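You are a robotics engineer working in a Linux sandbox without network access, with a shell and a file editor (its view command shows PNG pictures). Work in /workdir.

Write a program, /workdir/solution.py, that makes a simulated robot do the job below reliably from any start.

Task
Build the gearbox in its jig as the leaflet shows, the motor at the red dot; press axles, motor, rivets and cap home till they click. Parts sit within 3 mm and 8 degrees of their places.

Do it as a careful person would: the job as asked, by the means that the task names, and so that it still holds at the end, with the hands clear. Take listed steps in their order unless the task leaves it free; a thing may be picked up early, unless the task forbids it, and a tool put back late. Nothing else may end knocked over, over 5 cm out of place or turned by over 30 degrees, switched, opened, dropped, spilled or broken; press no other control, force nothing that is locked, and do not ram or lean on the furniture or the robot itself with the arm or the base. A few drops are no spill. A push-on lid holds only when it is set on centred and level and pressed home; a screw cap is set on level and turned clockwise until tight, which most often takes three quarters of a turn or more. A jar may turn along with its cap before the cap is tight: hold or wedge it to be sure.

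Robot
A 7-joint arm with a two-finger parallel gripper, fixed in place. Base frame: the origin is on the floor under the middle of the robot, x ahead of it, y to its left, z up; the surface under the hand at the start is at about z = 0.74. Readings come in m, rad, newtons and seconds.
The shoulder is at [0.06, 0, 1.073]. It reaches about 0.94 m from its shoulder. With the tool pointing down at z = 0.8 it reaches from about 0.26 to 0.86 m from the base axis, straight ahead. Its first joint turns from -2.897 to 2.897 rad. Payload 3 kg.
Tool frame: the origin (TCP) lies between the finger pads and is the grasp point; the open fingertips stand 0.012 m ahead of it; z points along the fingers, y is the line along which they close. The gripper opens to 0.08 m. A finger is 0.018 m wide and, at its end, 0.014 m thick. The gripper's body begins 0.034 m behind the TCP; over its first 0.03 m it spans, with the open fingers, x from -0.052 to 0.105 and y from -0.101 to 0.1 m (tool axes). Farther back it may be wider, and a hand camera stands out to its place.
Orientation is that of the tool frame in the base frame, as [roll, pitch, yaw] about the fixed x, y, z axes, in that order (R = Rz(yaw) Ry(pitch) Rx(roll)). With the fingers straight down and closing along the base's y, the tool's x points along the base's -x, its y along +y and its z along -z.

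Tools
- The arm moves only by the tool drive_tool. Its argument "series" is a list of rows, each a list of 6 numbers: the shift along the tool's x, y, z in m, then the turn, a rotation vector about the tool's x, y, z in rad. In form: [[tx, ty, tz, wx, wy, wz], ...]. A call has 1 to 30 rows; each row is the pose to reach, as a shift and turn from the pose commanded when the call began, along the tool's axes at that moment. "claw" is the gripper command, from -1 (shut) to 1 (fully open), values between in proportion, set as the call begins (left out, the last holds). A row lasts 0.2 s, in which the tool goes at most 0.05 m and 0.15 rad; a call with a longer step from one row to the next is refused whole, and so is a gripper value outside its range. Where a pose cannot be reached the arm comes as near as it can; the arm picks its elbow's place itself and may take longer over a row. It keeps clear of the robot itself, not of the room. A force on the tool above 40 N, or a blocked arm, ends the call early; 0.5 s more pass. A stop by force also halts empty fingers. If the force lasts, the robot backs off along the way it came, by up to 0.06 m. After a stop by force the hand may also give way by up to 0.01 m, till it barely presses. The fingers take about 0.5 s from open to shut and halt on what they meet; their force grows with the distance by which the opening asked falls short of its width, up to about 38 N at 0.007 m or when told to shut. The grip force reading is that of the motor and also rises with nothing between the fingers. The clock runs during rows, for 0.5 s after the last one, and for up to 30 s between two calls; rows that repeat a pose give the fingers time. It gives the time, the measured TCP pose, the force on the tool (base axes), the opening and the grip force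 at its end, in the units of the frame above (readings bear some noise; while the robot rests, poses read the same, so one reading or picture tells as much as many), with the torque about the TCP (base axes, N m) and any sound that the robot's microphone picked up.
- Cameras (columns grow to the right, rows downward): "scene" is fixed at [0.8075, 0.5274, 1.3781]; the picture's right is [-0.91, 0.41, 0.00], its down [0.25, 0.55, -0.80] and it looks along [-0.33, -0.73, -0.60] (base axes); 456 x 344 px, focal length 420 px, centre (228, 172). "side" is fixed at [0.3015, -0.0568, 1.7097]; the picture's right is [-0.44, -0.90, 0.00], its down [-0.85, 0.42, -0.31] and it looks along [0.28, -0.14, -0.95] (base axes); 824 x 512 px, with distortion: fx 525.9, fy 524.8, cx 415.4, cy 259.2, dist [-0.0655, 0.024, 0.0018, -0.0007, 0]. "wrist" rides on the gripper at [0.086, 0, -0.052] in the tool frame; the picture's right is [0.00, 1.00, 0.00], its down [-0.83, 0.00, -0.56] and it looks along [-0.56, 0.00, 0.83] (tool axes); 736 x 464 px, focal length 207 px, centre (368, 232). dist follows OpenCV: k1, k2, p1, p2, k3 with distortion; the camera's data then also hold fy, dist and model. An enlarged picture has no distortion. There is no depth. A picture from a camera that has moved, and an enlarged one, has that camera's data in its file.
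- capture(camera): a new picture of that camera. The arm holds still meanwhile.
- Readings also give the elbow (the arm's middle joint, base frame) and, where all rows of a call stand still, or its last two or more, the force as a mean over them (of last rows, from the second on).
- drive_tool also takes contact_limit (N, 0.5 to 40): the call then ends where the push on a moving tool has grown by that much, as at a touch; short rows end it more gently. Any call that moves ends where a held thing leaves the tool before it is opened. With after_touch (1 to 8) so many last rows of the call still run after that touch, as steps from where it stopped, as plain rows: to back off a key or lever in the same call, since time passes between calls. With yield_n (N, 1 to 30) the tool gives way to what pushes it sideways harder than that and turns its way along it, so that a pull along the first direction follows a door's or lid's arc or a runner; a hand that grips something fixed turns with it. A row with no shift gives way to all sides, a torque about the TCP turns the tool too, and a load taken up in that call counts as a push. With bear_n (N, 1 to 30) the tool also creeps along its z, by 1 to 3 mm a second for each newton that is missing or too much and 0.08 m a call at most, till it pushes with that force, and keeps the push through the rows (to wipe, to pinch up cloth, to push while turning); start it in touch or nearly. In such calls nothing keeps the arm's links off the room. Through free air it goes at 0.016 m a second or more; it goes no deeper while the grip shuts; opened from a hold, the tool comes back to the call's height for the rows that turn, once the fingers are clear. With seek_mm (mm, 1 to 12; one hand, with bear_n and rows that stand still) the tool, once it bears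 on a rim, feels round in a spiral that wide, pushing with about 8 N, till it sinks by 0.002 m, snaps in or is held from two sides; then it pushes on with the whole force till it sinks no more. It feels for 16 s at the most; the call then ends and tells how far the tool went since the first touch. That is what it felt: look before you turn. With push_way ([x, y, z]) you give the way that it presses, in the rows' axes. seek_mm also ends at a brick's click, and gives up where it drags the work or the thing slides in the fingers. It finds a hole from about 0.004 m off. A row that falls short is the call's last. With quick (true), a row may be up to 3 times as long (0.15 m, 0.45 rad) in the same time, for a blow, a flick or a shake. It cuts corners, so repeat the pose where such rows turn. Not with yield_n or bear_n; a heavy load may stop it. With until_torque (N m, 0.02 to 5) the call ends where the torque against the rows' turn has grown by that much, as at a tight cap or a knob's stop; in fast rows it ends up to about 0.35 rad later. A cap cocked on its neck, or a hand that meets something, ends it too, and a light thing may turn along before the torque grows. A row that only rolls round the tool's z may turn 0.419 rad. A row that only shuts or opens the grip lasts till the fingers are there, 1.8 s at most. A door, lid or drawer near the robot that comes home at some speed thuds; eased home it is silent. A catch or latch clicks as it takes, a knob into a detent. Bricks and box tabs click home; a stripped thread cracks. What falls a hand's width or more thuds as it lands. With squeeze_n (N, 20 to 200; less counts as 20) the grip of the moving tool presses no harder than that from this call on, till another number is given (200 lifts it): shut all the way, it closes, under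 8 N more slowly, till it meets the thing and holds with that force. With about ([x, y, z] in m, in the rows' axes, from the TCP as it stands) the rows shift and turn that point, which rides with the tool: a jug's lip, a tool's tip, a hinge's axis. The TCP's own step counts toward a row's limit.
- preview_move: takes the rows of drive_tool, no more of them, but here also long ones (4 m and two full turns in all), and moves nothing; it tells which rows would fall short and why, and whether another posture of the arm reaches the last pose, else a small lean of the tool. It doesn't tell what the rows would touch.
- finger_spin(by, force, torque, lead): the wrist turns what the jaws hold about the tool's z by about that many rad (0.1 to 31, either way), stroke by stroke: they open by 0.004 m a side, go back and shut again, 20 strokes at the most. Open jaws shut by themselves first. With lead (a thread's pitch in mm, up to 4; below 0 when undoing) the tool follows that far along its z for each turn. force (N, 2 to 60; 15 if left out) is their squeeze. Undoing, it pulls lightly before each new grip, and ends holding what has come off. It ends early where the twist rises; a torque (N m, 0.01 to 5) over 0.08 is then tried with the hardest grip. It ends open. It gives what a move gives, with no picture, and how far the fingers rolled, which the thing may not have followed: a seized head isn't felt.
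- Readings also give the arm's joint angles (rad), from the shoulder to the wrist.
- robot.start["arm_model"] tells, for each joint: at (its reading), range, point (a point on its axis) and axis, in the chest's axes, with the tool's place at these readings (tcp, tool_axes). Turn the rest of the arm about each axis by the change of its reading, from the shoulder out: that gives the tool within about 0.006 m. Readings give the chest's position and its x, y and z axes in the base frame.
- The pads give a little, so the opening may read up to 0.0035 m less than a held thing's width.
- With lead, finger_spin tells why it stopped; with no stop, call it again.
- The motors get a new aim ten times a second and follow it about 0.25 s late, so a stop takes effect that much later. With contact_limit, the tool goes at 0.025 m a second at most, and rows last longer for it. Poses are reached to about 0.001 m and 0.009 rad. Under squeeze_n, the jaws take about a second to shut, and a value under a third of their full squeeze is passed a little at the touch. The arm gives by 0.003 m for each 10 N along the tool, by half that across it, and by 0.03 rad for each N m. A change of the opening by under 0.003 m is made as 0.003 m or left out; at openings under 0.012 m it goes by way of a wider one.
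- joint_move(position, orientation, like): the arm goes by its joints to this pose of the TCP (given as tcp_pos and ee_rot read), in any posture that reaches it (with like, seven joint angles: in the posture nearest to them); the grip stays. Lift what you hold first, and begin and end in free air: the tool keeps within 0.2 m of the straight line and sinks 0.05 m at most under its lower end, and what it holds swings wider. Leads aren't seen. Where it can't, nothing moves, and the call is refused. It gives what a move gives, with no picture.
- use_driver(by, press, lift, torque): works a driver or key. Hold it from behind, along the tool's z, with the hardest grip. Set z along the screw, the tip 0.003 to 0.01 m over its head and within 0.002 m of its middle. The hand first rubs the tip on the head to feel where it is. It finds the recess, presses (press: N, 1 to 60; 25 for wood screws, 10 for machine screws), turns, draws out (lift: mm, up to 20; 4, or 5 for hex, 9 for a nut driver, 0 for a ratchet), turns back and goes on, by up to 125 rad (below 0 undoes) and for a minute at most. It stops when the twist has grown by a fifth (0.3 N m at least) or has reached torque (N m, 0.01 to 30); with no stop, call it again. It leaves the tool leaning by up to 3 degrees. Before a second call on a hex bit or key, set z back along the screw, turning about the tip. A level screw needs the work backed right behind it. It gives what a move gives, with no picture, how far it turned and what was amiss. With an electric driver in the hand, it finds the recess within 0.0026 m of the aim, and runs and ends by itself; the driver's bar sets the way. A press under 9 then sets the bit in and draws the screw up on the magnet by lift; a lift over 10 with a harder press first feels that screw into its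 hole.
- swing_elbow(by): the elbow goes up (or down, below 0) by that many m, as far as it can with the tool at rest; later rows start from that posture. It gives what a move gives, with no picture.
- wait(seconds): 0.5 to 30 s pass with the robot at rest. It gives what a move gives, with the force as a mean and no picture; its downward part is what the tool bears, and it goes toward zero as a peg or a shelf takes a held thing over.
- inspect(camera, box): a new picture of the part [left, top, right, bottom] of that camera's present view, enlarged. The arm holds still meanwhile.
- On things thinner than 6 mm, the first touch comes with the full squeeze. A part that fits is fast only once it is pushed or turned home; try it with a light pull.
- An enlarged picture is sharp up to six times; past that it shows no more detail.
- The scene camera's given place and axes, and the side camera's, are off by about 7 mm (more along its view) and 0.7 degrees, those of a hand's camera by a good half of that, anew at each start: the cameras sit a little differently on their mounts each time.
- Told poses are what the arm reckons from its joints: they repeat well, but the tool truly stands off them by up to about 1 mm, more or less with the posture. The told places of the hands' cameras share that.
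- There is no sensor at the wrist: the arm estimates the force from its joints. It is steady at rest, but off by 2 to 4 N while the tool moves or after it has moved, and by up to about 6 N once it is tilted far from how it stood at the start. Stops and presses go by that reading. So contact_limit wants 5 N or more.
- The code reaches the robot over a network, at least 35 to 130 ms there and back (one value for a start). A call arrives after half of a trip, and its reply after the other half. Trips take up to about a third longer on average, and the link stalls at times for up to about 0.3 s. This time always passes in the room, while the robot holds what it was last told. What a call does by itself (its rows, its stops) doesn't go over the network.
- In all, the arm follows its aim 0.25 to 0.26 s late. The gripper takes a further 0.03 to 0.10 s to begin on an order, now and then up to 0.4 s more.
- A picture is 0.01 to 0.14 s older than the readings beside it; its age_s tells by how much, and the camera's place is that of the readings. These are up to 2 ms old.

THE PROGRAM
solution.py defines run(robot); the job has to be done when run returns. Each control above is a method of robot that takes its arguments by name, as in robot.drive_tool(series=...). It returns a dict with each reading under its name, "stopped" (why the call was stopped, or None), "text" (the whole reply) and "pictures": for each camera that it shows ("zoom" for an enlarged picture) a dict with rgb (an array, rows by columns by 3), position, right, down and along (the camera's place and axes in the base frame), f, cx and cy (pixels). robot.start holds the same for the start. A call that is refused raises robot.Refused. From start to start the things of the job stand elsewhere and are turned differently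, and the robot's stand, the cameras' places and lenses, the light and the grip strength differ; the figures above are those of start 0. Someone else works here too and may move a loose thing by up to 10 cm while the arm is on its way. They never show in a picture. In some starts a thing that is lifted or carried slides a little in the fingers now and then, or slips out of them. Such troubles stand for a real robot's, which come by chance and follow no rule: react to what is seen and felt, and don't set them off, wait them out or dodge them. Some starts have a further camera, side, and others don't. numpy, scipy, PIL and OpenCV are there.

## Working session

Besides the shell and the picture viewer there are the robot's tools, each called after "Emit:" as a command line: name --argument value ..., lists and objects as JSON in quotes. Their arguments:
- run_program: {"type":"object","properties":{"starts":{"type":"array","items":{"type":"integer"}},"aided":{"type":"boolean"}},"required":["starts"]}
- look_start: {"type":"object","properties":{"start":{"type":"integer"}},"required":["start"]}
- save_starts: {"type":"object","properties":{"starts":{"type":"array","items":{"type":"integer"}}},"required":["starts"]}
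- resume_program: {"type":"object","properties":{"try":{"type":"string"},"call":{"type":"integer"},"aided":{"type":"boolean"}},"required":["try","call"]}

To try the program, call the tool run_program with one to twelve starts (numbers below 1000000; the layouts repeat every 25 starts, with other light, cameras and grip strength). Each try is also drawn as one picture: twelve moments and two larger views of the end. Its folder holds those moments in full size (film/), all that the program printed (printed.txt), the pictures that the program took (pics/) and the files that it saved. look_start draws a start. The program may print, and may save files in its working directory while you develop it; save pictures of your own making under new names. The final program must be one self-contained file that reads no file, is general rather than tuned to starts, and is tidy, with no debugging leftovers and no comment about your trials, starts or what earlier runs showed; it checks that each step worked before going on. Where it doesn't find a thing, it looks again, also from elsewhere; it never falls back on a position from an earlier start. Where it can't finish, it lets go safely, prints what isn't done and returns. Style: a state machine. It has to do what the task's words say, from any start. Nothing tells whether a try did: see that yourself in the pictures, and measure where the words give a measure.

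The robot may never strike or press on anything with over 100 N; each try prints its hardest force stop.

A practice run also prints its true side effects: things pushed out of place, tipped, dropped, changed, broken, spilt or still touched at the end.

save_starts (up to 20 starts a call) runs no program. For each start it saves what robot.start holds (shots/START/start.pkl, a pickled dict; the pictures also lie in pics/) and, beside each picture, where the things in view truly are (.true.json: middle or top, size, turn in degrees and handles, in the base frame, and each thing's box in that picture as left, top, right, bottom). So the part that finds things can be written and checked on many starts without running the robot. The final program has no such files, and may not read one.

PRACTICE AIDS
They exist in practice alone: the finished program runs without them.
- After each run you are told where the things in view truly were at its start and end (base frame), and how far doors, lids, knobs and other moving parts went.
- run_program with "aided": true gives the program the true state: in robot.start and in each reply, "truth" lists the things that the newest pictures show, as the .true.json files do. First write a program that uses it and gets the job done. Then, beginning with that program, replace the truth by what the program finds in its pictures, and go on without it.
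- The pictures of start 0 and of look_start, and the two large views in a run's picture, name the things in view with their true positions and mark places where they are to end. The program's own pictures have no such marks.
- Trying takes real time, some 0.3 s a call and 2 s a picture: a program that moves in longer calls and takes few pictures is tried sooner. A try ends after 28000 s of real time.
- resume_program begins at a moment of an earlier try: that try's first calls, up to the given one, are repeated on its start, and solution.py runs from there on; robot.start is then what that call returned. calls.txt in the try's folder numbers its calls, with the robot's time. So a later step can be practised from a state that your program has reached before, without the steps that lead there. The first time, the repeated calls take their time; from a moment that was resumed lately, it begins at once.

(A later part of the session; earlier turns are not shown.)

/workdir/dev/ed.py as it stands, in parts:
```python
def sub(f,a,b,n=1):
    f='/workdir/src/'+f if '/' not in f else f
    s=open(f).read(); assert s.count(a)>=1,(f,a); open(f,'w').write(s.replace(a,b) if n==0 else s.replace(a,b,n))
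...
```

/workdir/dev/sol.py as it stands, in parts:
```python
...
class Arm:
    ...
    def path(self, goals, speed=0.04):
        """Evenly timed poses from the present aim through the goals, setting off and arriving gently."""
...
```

```bash
cd /workdir && cat dev/harness.py dev/rp.py dev/v1.py dev/mt.py dev/truth.py dev/off.py dev/ed.py build.py; ls runs/015_start0 runs/015_start0/pics; cat runs/015_start0/trace.txt | head -120
```

```text
# ---- development harness (not part of the final program)
import pickle, time, os, sys, traceback, io
np.set_printoptions(precision=2, suppress=True, linewidth=170)
_G = globals()
def _named():
    d = {}
    for k, v in list(_G.items()):
        if isinstance(v, (Kind, Shape, Step)) or isinstance(v, type) and v.__module__ == __name__: d[k] = v
        if k in ('SLEEVES', 'STEPS'):
            for i, x in enumerate(v): d[f'{k}{i}'] = x
    return d
def snap_dump(job, path):
    ids = {id(v): k for k, v in _named().items()}; ids[id(job.robot)] = 'robot'
    class P(pickle.Pickler):
        def persistent_id(self, o): return ids.get(id(o))
    lens = job.eyes.lens; rgb = lens.rgb; lens.rgb = None; rd = job.arm.reading; job.arm.reading = {k: v for k, v in rd.items() if k != 'pictures'}
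    with open(path, 'wb') as f: P(f).dump(job)
    lens.rgb = rgb; job.arm.reading = rd
def snap_load(path, robot):
    d = _named(); d['robot'] = robot
    class U(pickle.Unpickler):
        def persistent_load(self, k): return d[k]
    return U(open(path, 'rb')).load()
class Recorder:
    def __init__(s, robot, n=0): s._r, s.start, s.Refused, s.n, s.log, s.t = robot, robot.start, robot.Refused, n, {}, 0
    def __getattr__(s, name):
        def call(**kw):
            r = getattr(s._r, name)(**kw); s.n += 1; s.t = r.get('time', s.t)
            keep = dict(r)
            if r.get('pictures'): keep['pictures'] = {c: {k: v for k, v in p.items() if k != 'rgb'} for c, p in r['pictures'].items()}
            s.log[s.n] = (name, kw, keep)
            if name == 'drive_tool' and (r.get('stopped') or r.get('heard') or 'bear_n' in kw):
                LOG(f"    #{s.n} {[f'{k}={v}' for k, v in kw.items() if k not in ('series', 'push_way')]} stop={str(r.get('stopped'))[:40]} heard={r.get('heard')} z={r['tcp_pos'][2]*1000:.1f} F={np.round(r['force'])} went={r.get('the tool went since the first touch')}")
            return r
        return call
_LOG = []
def LOG(*a): _LOG.append(' '.join(map(str, a)))
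def describe(job):
    p = job.part
    if not p or not job.bench: return ''
    s = f"{p.kind.name} b={apply(inv(job.bench.board.pose), p.middle) / MM} t{tilt_of(p.pose) / DEG:.0f}"
    if len(job.bench.built) < len(STEPS) and p.kind is job.step.kind:
        o = job.offset_from_seat()
        if o[0] < 10: s += f" seat{np.array(o)}"
    return s
_fit_pose, _identify = fit_pose, identify
_quiet = [0]
def fit_pose(views, kind, T, *a, **k):
    R, met = _fit_pose(views, kind, T, *a, **k)
    if not _quiet[0]: LOG(f"    fit {kind.name} met={met:.2f} d={(at(R, z=kind.height/2) - at(T, z=kind.height/2)) / MM} r={rotvec(R @ inv(T)) / DEG}")
    return R, met
def identify(kind, centre, *a, **k):
    _quiet[0] += 1; s, T = _identify(kind, centre, *a, **k); _quiet[0] -= 1
    if k.get('close', True): LOG(f"    identify {kind.name} score={s:.2f} d={(at(T, z=kind.height/2) - centre) / MM} tilt={tilt_of(T) / DEG:.0f}")
    return s, T
def traced(job, state, robot, save=True):
    if save: snap_dump(job, f'snaps/{robot.n:04d}_{state.name}.pkl')
    t = time.process_time(); n = robot.n; at_ = len(_LOG)
    nxt = job.enter(state)
    extra = ''
    if state is State.PLAN and job.move:
        m = job.move; put = m.spot @ inv(m.part) @ m.tool; c = inv(m.tool) @ m.part
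        extra = f" goal={m.goal.name} cost={m.cost:.1f} w={m.width:.1f} rough={m.rough} tilt {angle_between(m.tool[:3, 2], -EZ) / DEG:.0f}->{angle_between(put[:3, 2], -EZ) / DEG:.0f} lift={(m.spot[2, 3] - m.goal.seat[2, 3]) / MM:.1f} mid={at(c, z=job.part.kind.height / 2) / MM}"
    if state is State.PICK: extra = f" gap={job.arm.gap / MM:.1f}"
    if state in (State.SURVEY, State.SEARCH) and job.bench:
        extra = ' ' + '; '.join(f"{p.kind.name}{np.round(apply(inv(job.bench.board.pose), p.middle) / MM).astype(int)}" for p in job.bench.loose) + f" fix={job.eyes.fix[:3, 3] / MM}{rotvec(job.eyes.fix) / DEG}"
    _LOG.insert(at_, f"[{n}] {state.name}->{nxt.name} {describe(job)}{extra} q3={job.arm.reading['joint angles'][2]:.2f} cpu={time.process_time() - t:.1f} t={robot.t:.0f}")
    return nxt
RESUME = None
STOP_AFTER = 99
def run(robot):
    os.makedirs('snaps', exist_ok=True); t0 = time.process_time(); counts = Counter()
    if RESUME:
        robot = Recorder(robot, int(os.path.basename(RESUME)[:4])); job = snap_load(RESUME, robot); state = State[os.path.basename(RESUME)[5:-4]]
    else:
        pickle.dump(robot.start, open('start.pkl', 'wb')); robot = Recorder(robot); job = Job(robot); state = State.SURVEY
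    try:
        while state is not State.DONE:
            counts[state.name] += 1
            state = traced(job, state, robot)
            open('trace.txt', 'w').write('\n'.join(_LOG) + '\n')
            if job.bench and len(job.bench.built) >= STOP_AFTER and state is State.CHOOSE: state = State.FINISH
    except Exception:
        LOG(traceback.format_exc()); print(traceback.format_exc()[-500:])
    open('trace.txt', 'w').write('\n'.join(_LOG) + '\n'); pickle.dump(robot.log, open('log.pkl', 'wb'))
    print('built', len(job.bench.built) if job.bench else 0, 'cpu', round(time.process_time() - t0), {k: counts[k] for k in ('SEARCH', 'LOCATE', 'PICK', 'PRESS')})
"offline replay: job,state,robot = at_call('015_start0', n) loads the last snapshot at or before call n"
from mt import *
import sol,glob,os,time,truth
from sol import _LOG,snap_load,traced
class Replay:
    class Refused(Exception): pass
    def __init__(s,d,n):
        s.d,s.n,s.t=d,n,0; s.log=pickle.load(open(d+'/log.pkl','rb'))
        if os.path.exists(d+'/start.pkl'): s.start=pickle.load(open(d+'/start.pkl','rb'))
    def reply(s,n):
        name,kw,r=s.log[n]; r=dict(r)
        if r.get('pictures'): r['pictures']={c:{**p,'rgb':cv2.imread(f'{s.d}/pics/{n:03d}_{c}.png')[:,:,::-1].copy()} for c,p in r['pictures'].items()}
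        return name,r
    def __getattr__(s,name):
        def call(**kw):
            while True:
                s.n+=1; nm,r=s.reply(s.n)
                if nm==name: s.t=r.get('time',s.t); return r
                if name=='drive_tool':
                    s.n-=1; return s.reply(max(k for k in s.log if k<=s.n and s.log[k][0]==name))[1]
        return call
def folder(run): return sorted(glob.glob(f'/workdir/runs/*{run}'))[-1]
def at_call(run,n,state=None):
    d=folder(run); fs=[f for f in sorted(glob.glob(d+'/snaps/*.pkl'),key=os.path.getmtime) if int(os.path.basename(f)[:4])<=n and (not state or state in f)]
    f=fs[-1]; robot=Replay(d,int(os.path.basename(f)[:4])); job=snap_load(f,robot)
    return job,State[os.path.basename(f)[5:-4]],robot
def view_at(job,robot,n):
    "the picture of call n with the job's calibration"
    job.arm.reading=robot.reply(max(k for k in robot.log if k<=n and robot.log[k][0]=='drive_tool'))[1]
    v=job.eyes.adopt(View(robot.reply(n)[1]['pictures']['zoom']))
    return job.bench.clutter.mark(v) if job.bench else v
def pics_after(robot,n,count): return [k for k in sorted(robot.log) if k>n and robot.log[k][0]=='inspect'][:count]
def show_log():
    print('\n'.join(_LOG)); _LOG.clear()
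"v1.py run call [call...]: the two close-up views of LOCATE states with the fitted part"
from rp import *
ims=[]
for n in map(int,sys.argv[2:]):
    job,st,robot=at_call(sys.argv[1],n,'LOCATE'); p=job.part; vs=[view_at(job,robot,k) for k in pics_after(robot,robot.n,2)]
    if p.kind.length: sc,T=0,p.pose
    else: sc,T=identify(p.kind,p.middle,vs,job.bench.things(p),job.bench.floor,p.pose)
    print(n,p.kind.name,round(sc,2),round(tilt_of(T)/DEG))
    for v in vs:
        g=150/np.percentile(v.rgb,90); ims.append(overlay(v,[(p.kind.shape,T)],gain=g))
    e=evidence(v,p.kind.shape.colours[0],job.bench.things(p),p.middle); ims.append(np.dstack([np.uint8(e*127+127)]*3))
tile(ims,3,w=620)
import sys; sys.path.insert(0,'/workdir/dev')
from sol import *
import pickle
np.set_printoptions(precision=3,suppress=True,linewidth=170)
def load(*runs,fix=None):
    V={}
    for r in runs:
        for e in pickle.load(open(f'/workdir/runs/{r}/log.pkl','rb')):
            v=View(e['pic']); v.T=e['T']; v.gap=e['gap']; v.q=e['q']; V[e['name']]=v
            if fix is not None: v.pose=v.told@fix
    return V
def ortho(v,T,z,xs,ys,res,gain=1,grid=10):
    X,Y=np.meshgrid(np.arange(xs[0],xs[1],res),np.arange(ys[1],ys[0],-res))
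    P=apply(T,np.dstack([X,Y,0*X+z])*MM)
    im=sample(v.rgb,v.project(P))[:,:,::-1]
    im=np.clip(im*float(gain),0,255).astype(np.uint8).copy()
    for x in range(int(np.ceil(xs[0]/grid))*grid,int(xs[1])+1,grid):
        for y in range(int(np.ceil(ys[0]/grid))*grid,int(ys[1])+1,grid):
            c=(int(round((x-xs[0])/res)),int(round((ys[1]-y)/res)))
            cv2.drawMarker(im,c,(0,255,255) if x and y else (255,0,255),0,5,1)
    return im
def overlay(v,items,gain=1,up=1,crop=False):
    im=np.clip(v.rgb[:,:,::-1]*float(gain),0,255).astype(np.uint8).copy()
    im=cv2.resize(im,None,fx=up,fy=up,interpolation=cv2.INTER_CUBIC); allp=[]
    for k,(s,T) in enumerate(items):
        p,px,n=seen_edges(v,s,T,[o for j,o in enumerate(items) if j!=k])
        for u in (px+0.5)*up-0.5: cv2.circle(im,(int(round(u[0]*16)),int(round(u[1]*16))),10,(255,0,255),-1,cv2.LINE_AA,4); allp.append(u)
    if crop and allp:
        a=np.maximum(np.min(allp,0)-30,0).astype(int); b=(np.max(allp,0)+30).astype(int); im=im[a[1]:b[1],a[0]:b[0]]
    return im
def tile(ims,cols,out='/workdir/m.png',w=None):
    if w: ims=[cv2.resize(i,None,fx=w/max(i.shape[1],i.shape[0]*1.0),fy=w/max(i.shape[1],i.shape[0]*1.0),interpolation=cv2.INTER_AREA) for i in ims]
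    h=max(i.shape[0] for i in ims); w=max(i.shape[1] for i in ims); rows=(len(ims)+cols-1)//cols
    M=np.zeros((rows*h,cols*w,3),np.uint8)
    for k,i in enumerate(ims):
        r,c=divmod(k,cols); M[r*h:r*h+i.shape[0],c*w:c*w+i.shape[1]]=i
    cv2.imwrite(out,M)
def fit_dims(make,dims,free,views,T,widths,fixfree=False,fix=np.eye(4),Tspread=(3,3,3,.01,.01,3),jit=0.3):
    """dims are refitted by rebuilding the shape; each view has a small shift of its own"""
    dims=dict(dims); sp=np.r_[np.array(Tspread[:3])*MM,np.array(Tspread[3:])*DEG]
    nv=len(views); n=12+3*nv+len(free); x=np.zeros(n)
    spread=np.r_[sp,np.full(3,5e-3 if fixfree else 1e-7),np.full(3,1e-2 if fixfree else 1e-7),np.full(3*nv,jit*MM),np.full(len(free),2.0)]
    def cam(x,k): return moved(views[k].told@fix@nudged(np.eye(4),x[6:12]),x[12+3*k:15+3*k])
    def D(x): return {**dims,**{f:dims[f]+x[12+3*nv+i] for i,f in enumerate(free)}}
    for w in widths:
        S=make(D(x)); Ss=[make(D(x+1e-6*np.eye(n)[12+3*nv+i])) for i in range(len(free))]
        G=[]
        for k,v in enumerate(views):
            To=nudged(T,x[:6]); C=cam(x,k); pts,px,nr=seen_edges(v,S,To,(),C)
            if len(pts)<4: continue
            eye=apply(inv(To),C[:3,3]); allp=S.edges(eye)[0]
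            idx=[int(np.argmin(((allp-p)**2).sum(1))) for p in pts]
            J=np.zeros((len(pts),n))
            for i in list(range(12))+list(range(12+3*k,15+3*k)):
                y=x+1e-6*np.eye(n)[i]; J[:,i]=((v.pixels(apply(inv(cam(y,k))@nudged(T,y[:6]),pts))-px)*nr).sum(1)/1e-6
            for i,s in enumerate(Ss):
                a=s.edges(eye)[0]
                if len(a)==len(allp): J[:,12+3*nv+i]=((v.pixels(apply(inv(C)@To,a[idx]))-px)*nr).sum(1)/1e-6
            sc=v.f*MM/np.median(apply(inv(C)@To,pts)[:,2]); sg=max(w*sc,1.)
            G.append((J,*edge_peaks(v,px,nr,2.5*sg),np.full(len(pts),sg)))
        J,pk,st,sg=(np.concatenate(g) for g in zip(*G)); step=np.zeros(n)
        for _ in range(5):
            lk=st*np.exp(-.5*((pk-(J@step)[:,None])/sg[:,None])**2); W=lk/(lk.sum(1,keepdims=True)+.25)
            A=J.T@(J*(W.sum(1)/sg**2)[:,None])+np.diag(spread**-2.); step=np.linalg.solve(A,J.T@((W*pk).sum(1)/sg**2)-x/spread**2)
        x=x+step
    sd=np.sqrt(np.diag(np.linalg.inv(A)))
    print('met',round(lk.max(1).mean(),2),' '.join(f'{f}={D(x)[f]:.2f}({sd[12+3*nv+i]:.2f})' for i,f in enumerate(free)))
    To=nudged(T,x[:6]); print('pose',To[:3,3]*1000,rotvec(To)/DEG,'jitter max',np.abs(x[12:12+3*nv]*1000).max().round(2))
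    if fixfree: print('fix',x[6:9]*1000,x[9:12]/DEG,'sd',sd[6:9]*1000,sd[9:12]/DEG)
    for k,v in enumerate(views): v.pose=cam(x,k)
    return D(x),To,fix@nudged(np.eye(4),x[6:12])
import json,numpy as np
def things(s):
    seen={}
    for c in ['side','scene','wrist']:
        try: d=json.load(open(f'/workdir/shots/{s%25}/pics/000_{c}.true.json'))
        except: continue
        for t in d['things']: seen[(t['name'],tuple(t['centre']))]=t
    return list(seen.values())
def board(s):
    g=[t for t in things(s) if t['name']=='white gear']; a=np.radians(g[0]['yaw']); c=np.mean([t['centre'][:2] for t in g],0)
    R=np.array([[np.cos(a),-np.sin(a)],[np.sin(a),np.cos(a)]]); return c-R@[-.075,.055],a,R
"offline stand-ins"
from mt import *
import truth,time,glob
class FakeRobot:
    def __init__(s,start): s.start=start
def setup(s):
    d=sorted(glob.glob(f'/workdir/runs/*_start{s}/start.pkl'))[-1][:-10]
    robot=FakeRobot(pickle.load(open(d+'/start.pkl','rb'))); arm=Arm(robot); eyes=Eyes(robot,arm); V={}
    for e in pickle.load(open(d+'/log.pkl','rb')):
        arm.reading={**arm.reading,'finger_gap':e['gap']}; V[e['name']]=eyes.adopt(View(e['pic']))
        if e['name'][0]=='f': V[e['name']].hand=[]
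    arm.reading=robot.start
    return robot,arm,eyes,V
def sub(f,a,b,n=1):
    f='/workdir/src/'+f if '/' not in f else f
    s=open(f).read(); assert s.count(a)>=1,(f,a); open(f,'w').write(s.replace(a,b) if n==0 else s.replace(a,b,n))
def cut(f,a,b,new):
    "replaces from the start of a up to the start of b (None: the end)"
    f='/workdir/src/'+f if '/' not in f else f
    s=open(f).read(); i=s.index(a); j=len(s) if b is None else s.index(b,i+1); open(f,'w').write(s[:i]+new+s[j:])
"""build.py            -> dev/sol.py only (src + harness)
build.py dev [NAME=value ...] -> also solution.py with the harness ; build.py final -> solution.py without it"""
import glob,sys,re
src=''.join(open(f).read() for f in sorted(glob.glob('/workdir/src/*.py')))
har=open('/workdir/dev/harness.py').read()
open('/workdir/dev/sol.py','w').write(src+har)
if len(sys.argv)>1:
    for a in sys.argv[2:]:
        k,v=a.split('=',1); har=re.sub(rf'^{k} = .*$',f'{k} = {v if v.isdigit() else repr(v)}',har,flags=re.M)
    open('/workdir/solution.py','w').write(src+(har if sys.argv[1]=='dev' else ''))
runs/015_start0:
calls.txt
film
film.png
log.pkl
pics
printed.txt
snaps
solution.py
start.pkl
trace.txt

runs/015_start0/pics:
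000_scene.json
000_scene.png
000_side.json
000_side.png
000_wrist.json
000_wrist.png
002_zoom.json
002_zoom.png
005_zoom.json
005_zoom.png
007_zoom.json
007_zoom.png
009_zoom.json
009_zoom.png
012_zoom.json
012_zoom.png
014_zoom.json
014_zoom.png
016_zoom.json
016_zoom.png
019_zoom.json
019_zoom.png
021_zoom.json
021_zoom.png
023_zoom.json
023_zoom.png
026_zoom.json
026_zoom.png
029_zoom.json
029_zoom.png
031_zoom.json
031_zoom.png
033_zoom.json
033_zoom.png
048_zoom.json
048_zoom.png
050_zoom.json
050_zoom.png
053_zoom.json
< truncated lines 299-325 >
...g
095_zoom.json
095_zoom.png
098_zoom.json
098_zoom.png
100_zoom.json
100_zoom.png
102_zoom.json
102_zoom.png
105_zoom.json
105_zoom.png
107_zoom.json
107_zoom.png
109_zoom.json
109_zoom.png
111_zoom.json
111_zoom.png
114_zoom.json
114_zoom.png
116_zoom.json
116_zoom.png
118_zoom.json
118_zoom.png
120_zoom.json
120_zoom.png
123_zoom.json
123_zoom.png
125_zoom.json
125_zoom.png
127_zoom.json
127_zoom.png
129_zoom.json
129_zoom.png
132_zoom.json
132_zoom.png
134_zoom.json
134_zoom.png
136_zoom.json
136_zoom.png
138_zoom.json
138_zoom.png
140_zoom.json
140_zoom.png
143_zoom.json
143_zoom.png
145_zoom.json
145_zoom.png
148_zoom.json
148_zoom.png
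150_zoom.json
150_zoom.png
152_zoom.json
152_zoom.png
154_zoom.json
154_zoom.png
156_zoom.json
156_zoom.png
159_zoom.json
159_zoom.png
161_zoom.json
161_zoom.png
163_zoom.json
163_zoom.png
165_zoom.json
165_zoom.png
167_zoom.json
167_zoom.png
169_zoom.json
169_zoom.png
173_zoom.json
173_zoom.png
175_zoom.json
175_zoom.png
177_zoom.json
177_zoom.png
179_zoom.json
179_zoom.png
181_zoom.json
181_zoom.png
184_zoom.json
184_zoom.png
186_zoom.json
186_zoom.png
188_zoom.json
188_zoom.png
190_zoom.json
190_zoom.png
192_zoom.json
192_zoom.png
194_zoom.json
194_zoom.png
197_zoom.json
197_zoom.png
199_zoom.json
199_zoom.png
201_zoom.json
201_zoom.png
203_zoom.json
203_zoom.png
205_zoom.json
205_zoom.png
208_zoom.json
208_zoom.png
210_zoom.json
210_zoom.png
212_zoom.json
212_zoom.png
214_zoom.json
214_zoom.png
217_zoom.json
217_zoom.png
219_zoom.json
219_zoom.png
221_zoom.json
221_zoom.png
223_zoom.json
223_zoom.png
225_zoom.json
225_zoom.png
228_zoom.json
228_zoom.png
230_zoom.json
230_zoom.png
232_zoom.json
232_zoom.png
234_zoom.json
234_zoom.png
236_zoom.json
236_zoom.png
239_zoom.json
239_zoom.png
241_zoom.json
241_zoom.png
243_zoom.json
243_zoom.png
245_zoom.json
245_zoom.png
248_zoom.json
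248_zoom.png
250_zoom.json
250_zoom.png
252_zoom.json
252_zoom.png
254_zoom.json
254_zoom.png
256_zoom.json
256_zoom.png
258_zoom.json
258_zoom.png
261_zoom.json
261_zoom.png
263_zoom.json
263_zoom.png
265_zoom.json
265_zoom.png
267_zoom.json
267_zoom.png
269_zoom.json
269_zoom.png
271_zoom.json
271_zoom.png
274_zoom.json
274_zoom.png
276_zoom.json
276_zoom.png
278_zoom.json
278_zoom.png
280_zoom.json
280_zoom.png
282_zoom.json
282_zoom.png
284_zoom.json
284_zoom.png
288_zoom.json
288_zoom.png
290_zoom.json
290_zoom.png
292_zoom.json
292_zoom.png
294_zoom.json
294_zoom.png
296_zoom.json
296_zoom.png
298_zoom.json
298_zoom.png
300_zoom.json
300_zoom.png
302_zoom.json
302_zoom.png
304_zoom.json
304_zoom.png
306_zoom.json
306_zoom.png
308_zoom.json
308_zoom.png
311_zoom.json
311_zoom.png
313_zoom.json
313_zoom.png
315_zoom.json
315_zoom.png
[0] SURVEY->CHOOSE  axle[-126  -58   22]; axle[-90 -58  22]; axle[-54 -58  22]; axle[-18 -58  22]; case[-126 -207   17]; plate[ 113 -140   11]; output gear[ 27 -18  20]; white gear[-75  55  18]; white gear[-25  55  19]; white gear[-125   55   19]; motor[-143  -13   15]; cap[153 -66  10]; red sleeve[-223  -84   17]; yellow sleeve[124  21  11]; blue sleeve[131  46  10]; rivet[ 192 -124    5]; rivet[ -16 -214    4]; rivet[ 147 -302    5]; rivet[ 62 103   5] fix=[-1.94 -1.71  1.81][-0.02 -0.06  0.33] q3=-0.31 cpu=15.4 t=27
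    fit board met=0.72 d=[-1.94  0.67  0.18] r=[-0.    0.   -0.97]
    fit jig met=0.81 d=[-0.33  0.98 -0.06] r=[ 0.   -0.   -0.94]
    fit jig met=0.72 d=[-0.14  0.02  0.07] r=[ 0.   -0.01  0.03]
    fit jig met=0.80 d=[-0.32  0.94 -0.07] r=[ 0.   -0.   -0.95]
    fit jig met=0.71 d=[-0.15  0.05  0.07] r=[ 0.   -0.01  0.04]
    fit case met=0.78 d=[ 0.79  1.06 -0.58] r=[ 0.   0.  -0.2]
    fit case met=0.67 d=[-0.03  0.15  0.43] r=[0.09 0.15 0.  ]
    fit case met=0.66 d=[ 0.78  1.17 -0.68] r=[ 0.    0.   -0.17]
    fit case met=0.58 d=[-0.06  0.01  0.56] r=[ 0.11  0.21 -0.01]
    fit plate met=0.92 d=[-0.6  -1.1   0.59] r=[-0.    0.   -1.66]
    fit plate met=0.79 d=[-0.1   0.03 -0.05] r=[-0.12  0.35 -0.05]
    fit plate met=0.79 d=[-0.61 -0.99  0.74] r=[-0.   0.  -1.7]
    fit plate met=0.68 d=[-0.09 -0.06 -0.09] r=[-0.11  0.39 -0.02]
[22] CHOOSE->LOCATE red sleeve b=[-222.77  -84.01   16.51] t0 q3=-0.31 cpu=0.0 t=27
[22] LOCATE->PLAN red sleeve b=[-222.89  -83.62   16.58] t6 q3=-0.16 cpu=0.5 t=46
    identify red sleeve score=0.60 d=[0.39 0.13 0.07] tilt=6
[26] PLAN->PICK red sleeve b=[-222.89  -83.62   16.58] t6 goal=upright cost=3.1 w=9.0 rough=False tilt 4->2 lift=0.5 mid=[-0.55  0.    9.75] q3=-0.16 cpu=0.4 t=46
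[26] PICK->CARRY red sleeve b=[-222.89  -83.62   16.58] t6 gap=8.8 q3=-0.14 cpu=0.1 t=56
    fit red sleeve met=0.56 d=[ 0.13 -0.35  0.15] r=[-0.34 -0.01 -0.39]
[32] CARRY->INSERT red sleeve b=[-465.71 -244.25   19.36] t0 q3=0.07 cpu=0.0 t=60
[33] INSERT->RELEASE red sleeve b=[-465.71 -244.25   19.36] t0 q3=0.06 cpu=0.0 t=62
[35] RELEASE->CHOOSE red sleeve b=[-465.72 -244.85    8.66] t0 q3=0.09 cpu=0.0 t=65
[37] CHOOSE->LOCATE case b=[-126.2  -207.23   16.85] t0 q3=0.09 cpu=0.0 t=65
[37] LOCATE->PLAN case b=[-125.9  -207.48   17.04] t0 q3=-0.35 cpu=0.5 t=72
    fit case met=0.82 d=[-0.1  -0.42 -0.4 ] r=[-0.15 -0.41  0.03]
    fit case met=0.72 d=[-0.15  0.12  0.6 ] r=[0.18 0.4  0.02]
[41] PLAN->PICK case b=[-125.9  -207.48   17.04] t0 goal=seat cost=0.2 w=54.0 rough=False tilt 0->0 lift=0.0 mid=[-0.99  0.   -2.48] q3=-0.35 cpu=3.6 t=72
[41] PICK->CARRY case b=[-125.9  -207.48   17.04] t0 gap=53.4 q3=-0.10 cpu=0.2 t=89
    fit case met=0.76 d=[ 0.11  1.14 -0.39] r=[-0.2  -0.21 -0.02]
[47] CARRY->INSERT case b=[-279.17  -82.08   40.76] t0 seat[ 1.92 15.46  0.22] q3=-0.44 cpu=0.2 t=95
    fit jig met=0.82 d=[-1.38 -0.38  0.24] r=[-0.1  -0.18  0.07]
    fit case met=0.69 d=[0.03 0.37 0.69] r=[-0.04 -0.14 -0.11]
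[51] INSERT->RELEASE case b=[-279.17  -82.08   40.76] t0 seat[ 1.92 15.46  0.22] q3=-0.41 cpu=0.0 t=100
[53] RELEASE->CHECK case b=[-278.96  -83.65   25.25] t0 seat[ 0.4  -0.05  0.13] q3=-0.48 cpu=0.0 t=103
[55] CHECK->CHOOSE case b=[-279.08  -84.23   25.  ] t0 q3=-0.48 cpu=0.1 t=103
    fit case met=0.77 d=[-0.3  0.4 -0.3] r=[ 0.15 -0.03 -0.14]
[56] CHOOSE->LOCATE axle b=[-126.  -58.   22.] t0 q3=-0.48 cpu=0.0 t=103
[56] LOCATE->SEARCH axle b=[-126.  -58.   22.] t0 q3=-0.30 cpu=0.5 t=109
    identify axle score=0.22 d=[-0.1   0.01  1.14] tilt=0
[60] SEARCH->CHOOSE axle b=[-126.  -58.   22.] t0 axle[-90 -58  22]; axle[-54 -58  22]; axle[-18 -58  22]; plate[ 113 -139   11]; output gear[ 27 -18  21]; white gear[-75  55  18]; white gear[-25  55  18]; white gear[-125   54   20]; motor[-166  -62   10]; roller[-143  -12   12]; cap[153 -66  11]; red sleeve[-464 -245    9]; yellow sleeve[125  22   9]; blue sleeve[132  47   9]; rivet[ 192 -124    6]; rivet[ 147 -302    5]; rivet[ -16 -214    4]; rivet[ 63 104   4]; axle[-83  83   7] fix=[-1.94 -1.71  1.81][-0.02 -0.06  0.33] q3=-0.32 cpu=19.8 t=132
    fit plate met=0.91 d=[-0.25 -1.22  0.49] r=[-0.    0.   -1.61]
    fit plate met=0.79 d=[-0.17  0.01 -0.12] r=[-0.16  0.58 -0.05]
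    fit plate met=0.73 d=[-0.19 -1.05  0.61] r=[-0.    0.   -1.65]
    fit plate met=0.63 d=[-0.21 -0.12 -0.15] r=[-0.14  0.53 -0.02]
[78] CHOOSE->LOCATE axle b=[-90. -58.  22.] t0 q3=-0.32 cpu=0.0 t=132
[78] LOCATE->SEARCH axle b=[-90. -58.  22.] t0 q3=-0.26 cpu=0.5 t=158
    identify axle score=0.21 d=[-1.43 -0.2   1.06] tilt=0
[82] SEARCH->CHOOSE axle b=[-90. -58.  22.] t0 axle[-54 -58  22]; axle[-18 -58  22]; axle[-83  83   7]; plate[ 113 -140   11]; output gear[ 27 -18  21]; white gear[-125   55   19]; white gear[-25  54  20]; white gear[-75  55  18]; motor[-143  -13   14]; roller[-460  106   37]; cap[153 -65  10]; red sleeve[-464 -245    9]; yellow sleeve[124  21  10]; blue sleeve[132  47   9]; rivet[ 192 -124    5]; rivet[ -17 -214    3]; rivet[ 63 104   7]; rivet[ 147 -302    4]; axle[-163  -65   14] fix=[-1.94 -1.71  1.81][-0.02 -0.06  0.33] q3=0.05 cpu=18.2 t=182
    fit plate met=0.95 d=[-0.66 -0.58  1.14] r=[-0.    0.   -1.64]
    fit plate met=0.86 d=[ 0.16 -0.19 -0.46] r=[-0.07  0.05 -0.06]
    fit plate met=0.78 d=[-0.84 -0.37  1.48] r=[-0.    0.   -1.64]
    fit plate met=0.71 d=[ 0.33 -0.36 -0.67] r=[ 0.    0.09 -0.05]
[100] CHOOSE->LOCATE axle b=[-163.09  -64.56   14.01] t90 q3=0.05 cpu=0.0 t=182
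[100] LOCATE->SEARCH axle b=[-163.09  -64.56   14.01] t90 q3=0.01 cpu=0.6 t=206
    identify axle score=0.36 d=[-6.24 -4.36  8.61] tilt=73
[104] SEARCH->CHOOSE axle b=[-163.09  -64.56   14.01] t90 axle[-54 -58  22]; axle[-18 -58  22]; axle[-83  83   7]; plate[ 113 -140   11]; output gear[ 27 -20  22]; white gear[-24  55  18]; white gear[-125   55   19]; white gear[-75  56  18]; motor[-164  -61    8]; roller[-143  -12   12]; cap[153 -66  11]; red sleeve[-464 -244    8]; yellow sleeve[125  21  10]; blue sleeve[135  52   1]; rivet[ -16 -215    5]; rivet[ 193 -124    4]; rivet[ 147 -303    5]; rivet[132  46   5]; axle[ 134 -115   15] fix=[-1.94 -1.71  1.81][-0.02 -0.06  0.33] q3=-0.06 cpu=19.7 t=231
    fit plate met=0.92 d=[-0.99 -1.27  0.99] r=[ 0.    0.   -1.71]
    fit plate met=0.81 d=[ 0.05 -0.08 -0.44] r=[0.08 0.42 0.  ]
    fit plate met=0.76 d=[-1.06 -1.15  1.3 ] r=[ 0.    0.   -1.72]
    fit plate met=0.67 d=[ 0.12 -0.17 -0.59] r=[0.17 0.32 0.02]
[122] CHOOSE->LOCATE axle b=[-54. -58.  22.] t0 q3=-0.06 cpu=0.0 t=231
[122] LOCATE->SEARCH axle b=[-54. -58.  22.] t0 q3=0.02 cpu=0.5 t=256
    identify axle score=0.23 d=[-0.48  1.36  1.08] tilt=0
[126] SEARCH->CHOOSE axle b=[-54. -58.  22.] t0 axle[-18 -58  22]; axle[-83  83   7]; axle[ 134 -115   15]; plate[ 113 -139   11]; output gear[ 27 -18  21]; white gear[-25  55  18]; white gear[-75  55  18]; white gear[-125   55   19]; motor[-166  -62   10]; roller[-143  -12   12]; cap[153 -66  11]; red sleeve[-464 -245    8]; yellow sleeve[126  21  10]; blue sleeve[132  47   9]; rivet[ 192 -124    5]; rivet[ 146 -303    5]; rivet[ -16 -214    4]; rivet[ 63 104   5]; axle[ 157 -168   11] fix=[-1.94 -1.71  1.81][-0.02 -0.06  0.33] q3=-0.04 cpu=21.8 t=280
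    fit plate met=0.91 d=[-0.27 -1.24  0.44] r=[-0.    0.   -1.61]
    fit plate met=0.79 d=[-0.19  0.03 -0.02] r=[-0.19  0.41 -0.08]
    fit plate met=0.73 d=[-0.23 -1.04  0.65] r=[-0.    0.   -1.66]
    fit plate met=0.63 d=[-0.22 -0.1  -0.1 ] r=[-0.16  0.34 -0.05]
[144] CHOOSE->LOCATE axle b=[-83.38  83.36   7.08] t90 q3=-0.04 cpu=0.0 t=280
[144] LOCATE->SEARCH axle b=[-83.38  83.36   7.08] t90 q3=0.23 cpu=0.5 t=310
    identify axle score=0.23 d=[-13.72  -1.5    3.71] tilt=42
[149] SEARCH->CHOOSE axle b=[-83.38  83.36   7.08] t90 axle[-18 -58  22]; axle[ 134 -115   15]; axle[ 157 -168   11]; plate[ 113 -139   11]; output gear[ 27 -18  19]; white gear[-125   54   20]; white gear[-75  55  19]; white gear[-25  55  19]; motor[-143  -13   15]; roller[-459  109   36]; cap[152 -66  12]; red sleeve[-464 -245    9]; yellow sleeve[123  20  12]; blue sleeve[132  48   9]; rivet[ 194 -123    4]; rivet[ -16 -214    5]; rivet[ 62 104   5]; rivet[ 147 -302    4]; axle[-165  -71   14] fix=[-1.94 -1.71  1.81][-0.02 -0.06  0.33] q3=0.07 cpu=21.2 t=335
    fit plate met=0.95 d=[-0.66 -0.66  1.27] r=[-0.    0.   -1.67]
    fit plate met=0.86 d=[ 0.2  -0.15 -0.51] r=[-0.08  0.04 -0.04]
    fit plate met=0.78 d=[-0.84 -0.43  1.63] r=[-0.    0.   -1.67]
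    fit plate met=0.71 d=[ 0.36 -0.34 -0.71] r=[-0.01  0.09 -0.05]
[167] CHOOSE->LOCATE axle b=[-165.22  -70.63   14.01] t90 q3=0.07 cpu=0.0 t=335
[167] LOCATE->PLAN axle b=[-157.9   -53.51   12.09] t48 q3=0.13 cpu=0.7 t=360
    identify axle score=0.51 d=[17.23 -7.05 -1.92] tilt=48
[171] PLAN->PICK axle b=[-157.9   -53.51   12.09] t48 goal=seat cost=0.8 w=3.0 rough=False tilt 20->28 lift=0.0 mid=[-4.55 -0.   15.49] q3=0.13 cpu=2.1 t=360
[171] PICK->LOCATE axle b=[-157.9   -53.51   12.09] t48 gap=9.2 q3=0.31 cpu=0.5 t=366
    fit axle met=0.25 d=[0.43 0.44 0.05] r=[-0.05  0.06 -0.39]
[173] LOCATE->PLAN axle b=[-161.76  -57.06   18.75] t49 q3=0.62 cpu=0.6 t=373
    identify axle score=0.49 d=[-3.6   3.8   6.66] tilt=49
[177] PLAN->PICK axle b=[-161.76  -57.06   18.75] t49 goal=seat cost=0.9 w=3.0 rough=False tilt 25->24 lift=0.0 mid=[-3.63  0.   15.02] q3=0.62 cpu=5.4 t=373
[177] PICK->LOCATE axle b=[-161.76  -57.06   18.75] t49 gap=9.2 q3=0.69 cpu=0.1 t=383
    fit axle met=0.26 d=[-0.78 -1.08 -0.13] r=[0.1  0.07 1.14]
[179] LOCATE->PLAN axle b=[-161.72  -57.09   18.88] t48 q3=0.66 cpu=0.6 t=390
    identify axle score=0.44 d=[-0.03 -0.04  0.13] tilt=48
[183] PLAN->PICK axle b=[-161.72  -57.09   18.88] t48 goal=seat cost=0.9 w=3.0 rough=False tilt 25->23 lift=0.0 mid=[-3.73 -0.   14.81] q3=0.66 cpu=5.2 t=390
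[183] PICK->LOCATE axle b=[-161.72  -57.09   18.88] t48 gap=9.2 q3=0.69 cpu=0.1 t=399
    fit axle met=0.26 d=[-0.83 -0.68 -0.09] r=[0.09 0.01 0.35]
[185] LOCATE->PLAN axle b=[-161.76  -56.95   18.87] t48 q3=0.66 cpu=0.6 t=406
    identify axle score=0.45 d=[ 0.14  0.04 -0.01] tilt=48
[189] PLAN->PICK axle b=[-161.76  -56.95   18.87] t48 goal=seat cost=0.9 w=3.0 rough=False tilt 25->23 lift=0.0 mid=[-3.73  0.   14.82] q3=0.66 cpu=5.3 t=406
[189] PICK->LOCATE axle b=[-161.76  -56.95   18.87] t48 gap=9.2 q3=0.70 cpu=0.1 t=416
    fit axle met=0.26 d=[-0.99 -0.4  -0.04] r=[ 0.03 -0.03 -0.24]
[191] LOCATE->PLAN axle b=[-161.72  -56.81   19.  ] t48 q3=0.68 cpu=0.6 t=422
    identify axle score=0.41 d=[ 0.14 -0.04  0.13] tilt=48
[195] PLAN->PICK axle b=[-161.72  -56.81   19.  ] t48 goal=seat cost=0.9 w=3.0 rough=False tilt 25->22 lift=0.0 mid=[-3.76  0.   14.74] q3=0.68 cpu=5.3 t=422
[195] PICK->LOCATE axle b=[-161.72  -56.81   19.  ] t48 gap=9.2 q3=0.70 cpu=0.1 t=432
    fit axle met=0.25 d=[-0.99 -0.39 -0.08] r=[ 0.06 -0.08 -0.76]
[197] LOCATE->PLAN axle b=[-161.72  -57.13   18.55] t48 q3=0.69 cpu=0.7 t=439
    identify axle score=0.46 d=[-0.32 -0.   -0.45] tilt=48
[201] PLAN->PICK axle b=[-161.72  -57.13   18.55] t48 goal=seat cost=0.9 w=3.0 rough=False tilt 25->23 lift=0.0 mid=[-3.72  0.   14.84] q3=0.69 cpu=5.1 t=439
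[201] PICK->LOCATE axle b=[-161.72  -57.13   18.55] t48 gap=9.2 q3=0.72 cpu=0.1 t=448
    fit axle met=0.28 d=[-0.85 -1.14 -0.14] r=[0.07 0.03 0.6 ]
[203] LOCATE->PLAN axle b=[-161.71  -57.08   18.87] t48 q3=0.71 cpu=0.6 t=455
    identify axle score=0.45 d=[ 0.05 -0.01  0.33] tilt=48
[207] PLAN->PICK axle b=[-161.71  -57.08   18.87] t48 goal=seat cost=0.9 w=3.0 rough=False tilt 25->23 lift=0.0 mid=[-3.73  0.   14.81] q3=0.71 cpu=4.9 t=455
[207] PICK->LOCATE axle b=[-161.71  -57.08   18.87] t48 gap=9.2 q3=0.73 cpu=0.1 t=464
    fit axle met=0.24 d=[-0.81 -0.74 -0.11] r=[ 0.09 -0.    0.27]
[209] LOCATE->PLAN axle b=[-161.85  -57.08   18.43] t48 q3=0.73 cpu=0.6 t=471
    identify axle score=0.45 d=[ 0.    0.14 -0.45] tilt=48
[213] PLAN->PICK axle b=[-161.85  -57.08   18.43] t48 goal=seat cost=0.9 w=3.0 rough=False tilt 25->23 lift=0.0 mid=[-3.75  0.   14.77] q3=0.73 cpu=5.5 t=471
[213] PICK->LOCATE axle b=[-161.85  -57.08   18.43] t48 gap=9.2 q3=0.74 cpu=0.1 t=481
    fit axle met=0.24 d=[-0.67 -0.7  -0.09] r=[ 0.08 -0.13 -1.26]
[215] LOCATE->PLAN axle b=[-161.7   -57.06   18.48] t48 q3=0.74 cpu=0.6 t=487
    identify axle score=0.45 d=[ 0.02 -0.16  0.06] tilt=48
```

```bash
cd /workdir/dev && python - <<'E'
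from ed import *
sub('/workdir/dev/rp.py',"""        if os.path.exists(d+'/start.pkl')""","""        ks=[k for k in sorted(s.log) if s.log[k][0]=='inspect']; fs=sorted(glob.glob(d+'/pics/*_zoom.png'),key=lambda f:int(os.path.basename(f).split('_')[0])); s.files=dict(zip(ks[::-1],fs[::-1])) if len(fs)>len(ks) else dict(zip(ks,fs))
        if os.path.exists(d+'/start.pkl')""")
sub('/workdir/dev/rp.py',"cv2.imread(f'{s.d}/pics/{n:03d}_{c}.png')","cv2.imread(s.files[n])")
E
head -8 ../runs/015_start0/calls.txt | cut -c1-150; python v1.py 015_start0 22 56 78 167
```

```text
1 2.7 s drive_tool
2 2.8 s inspect
3 5.0 s drive_tool
4 5.1 s inspect
5 7.3 s drive_tool
6 7.4 s inspect
7 9.8 s drive_tool
8 9.9 s inspect
22 red sleeve 0.6 6
56 axle 0.22 0
78 axle 0.21 0
167 axle 0.51 48
```

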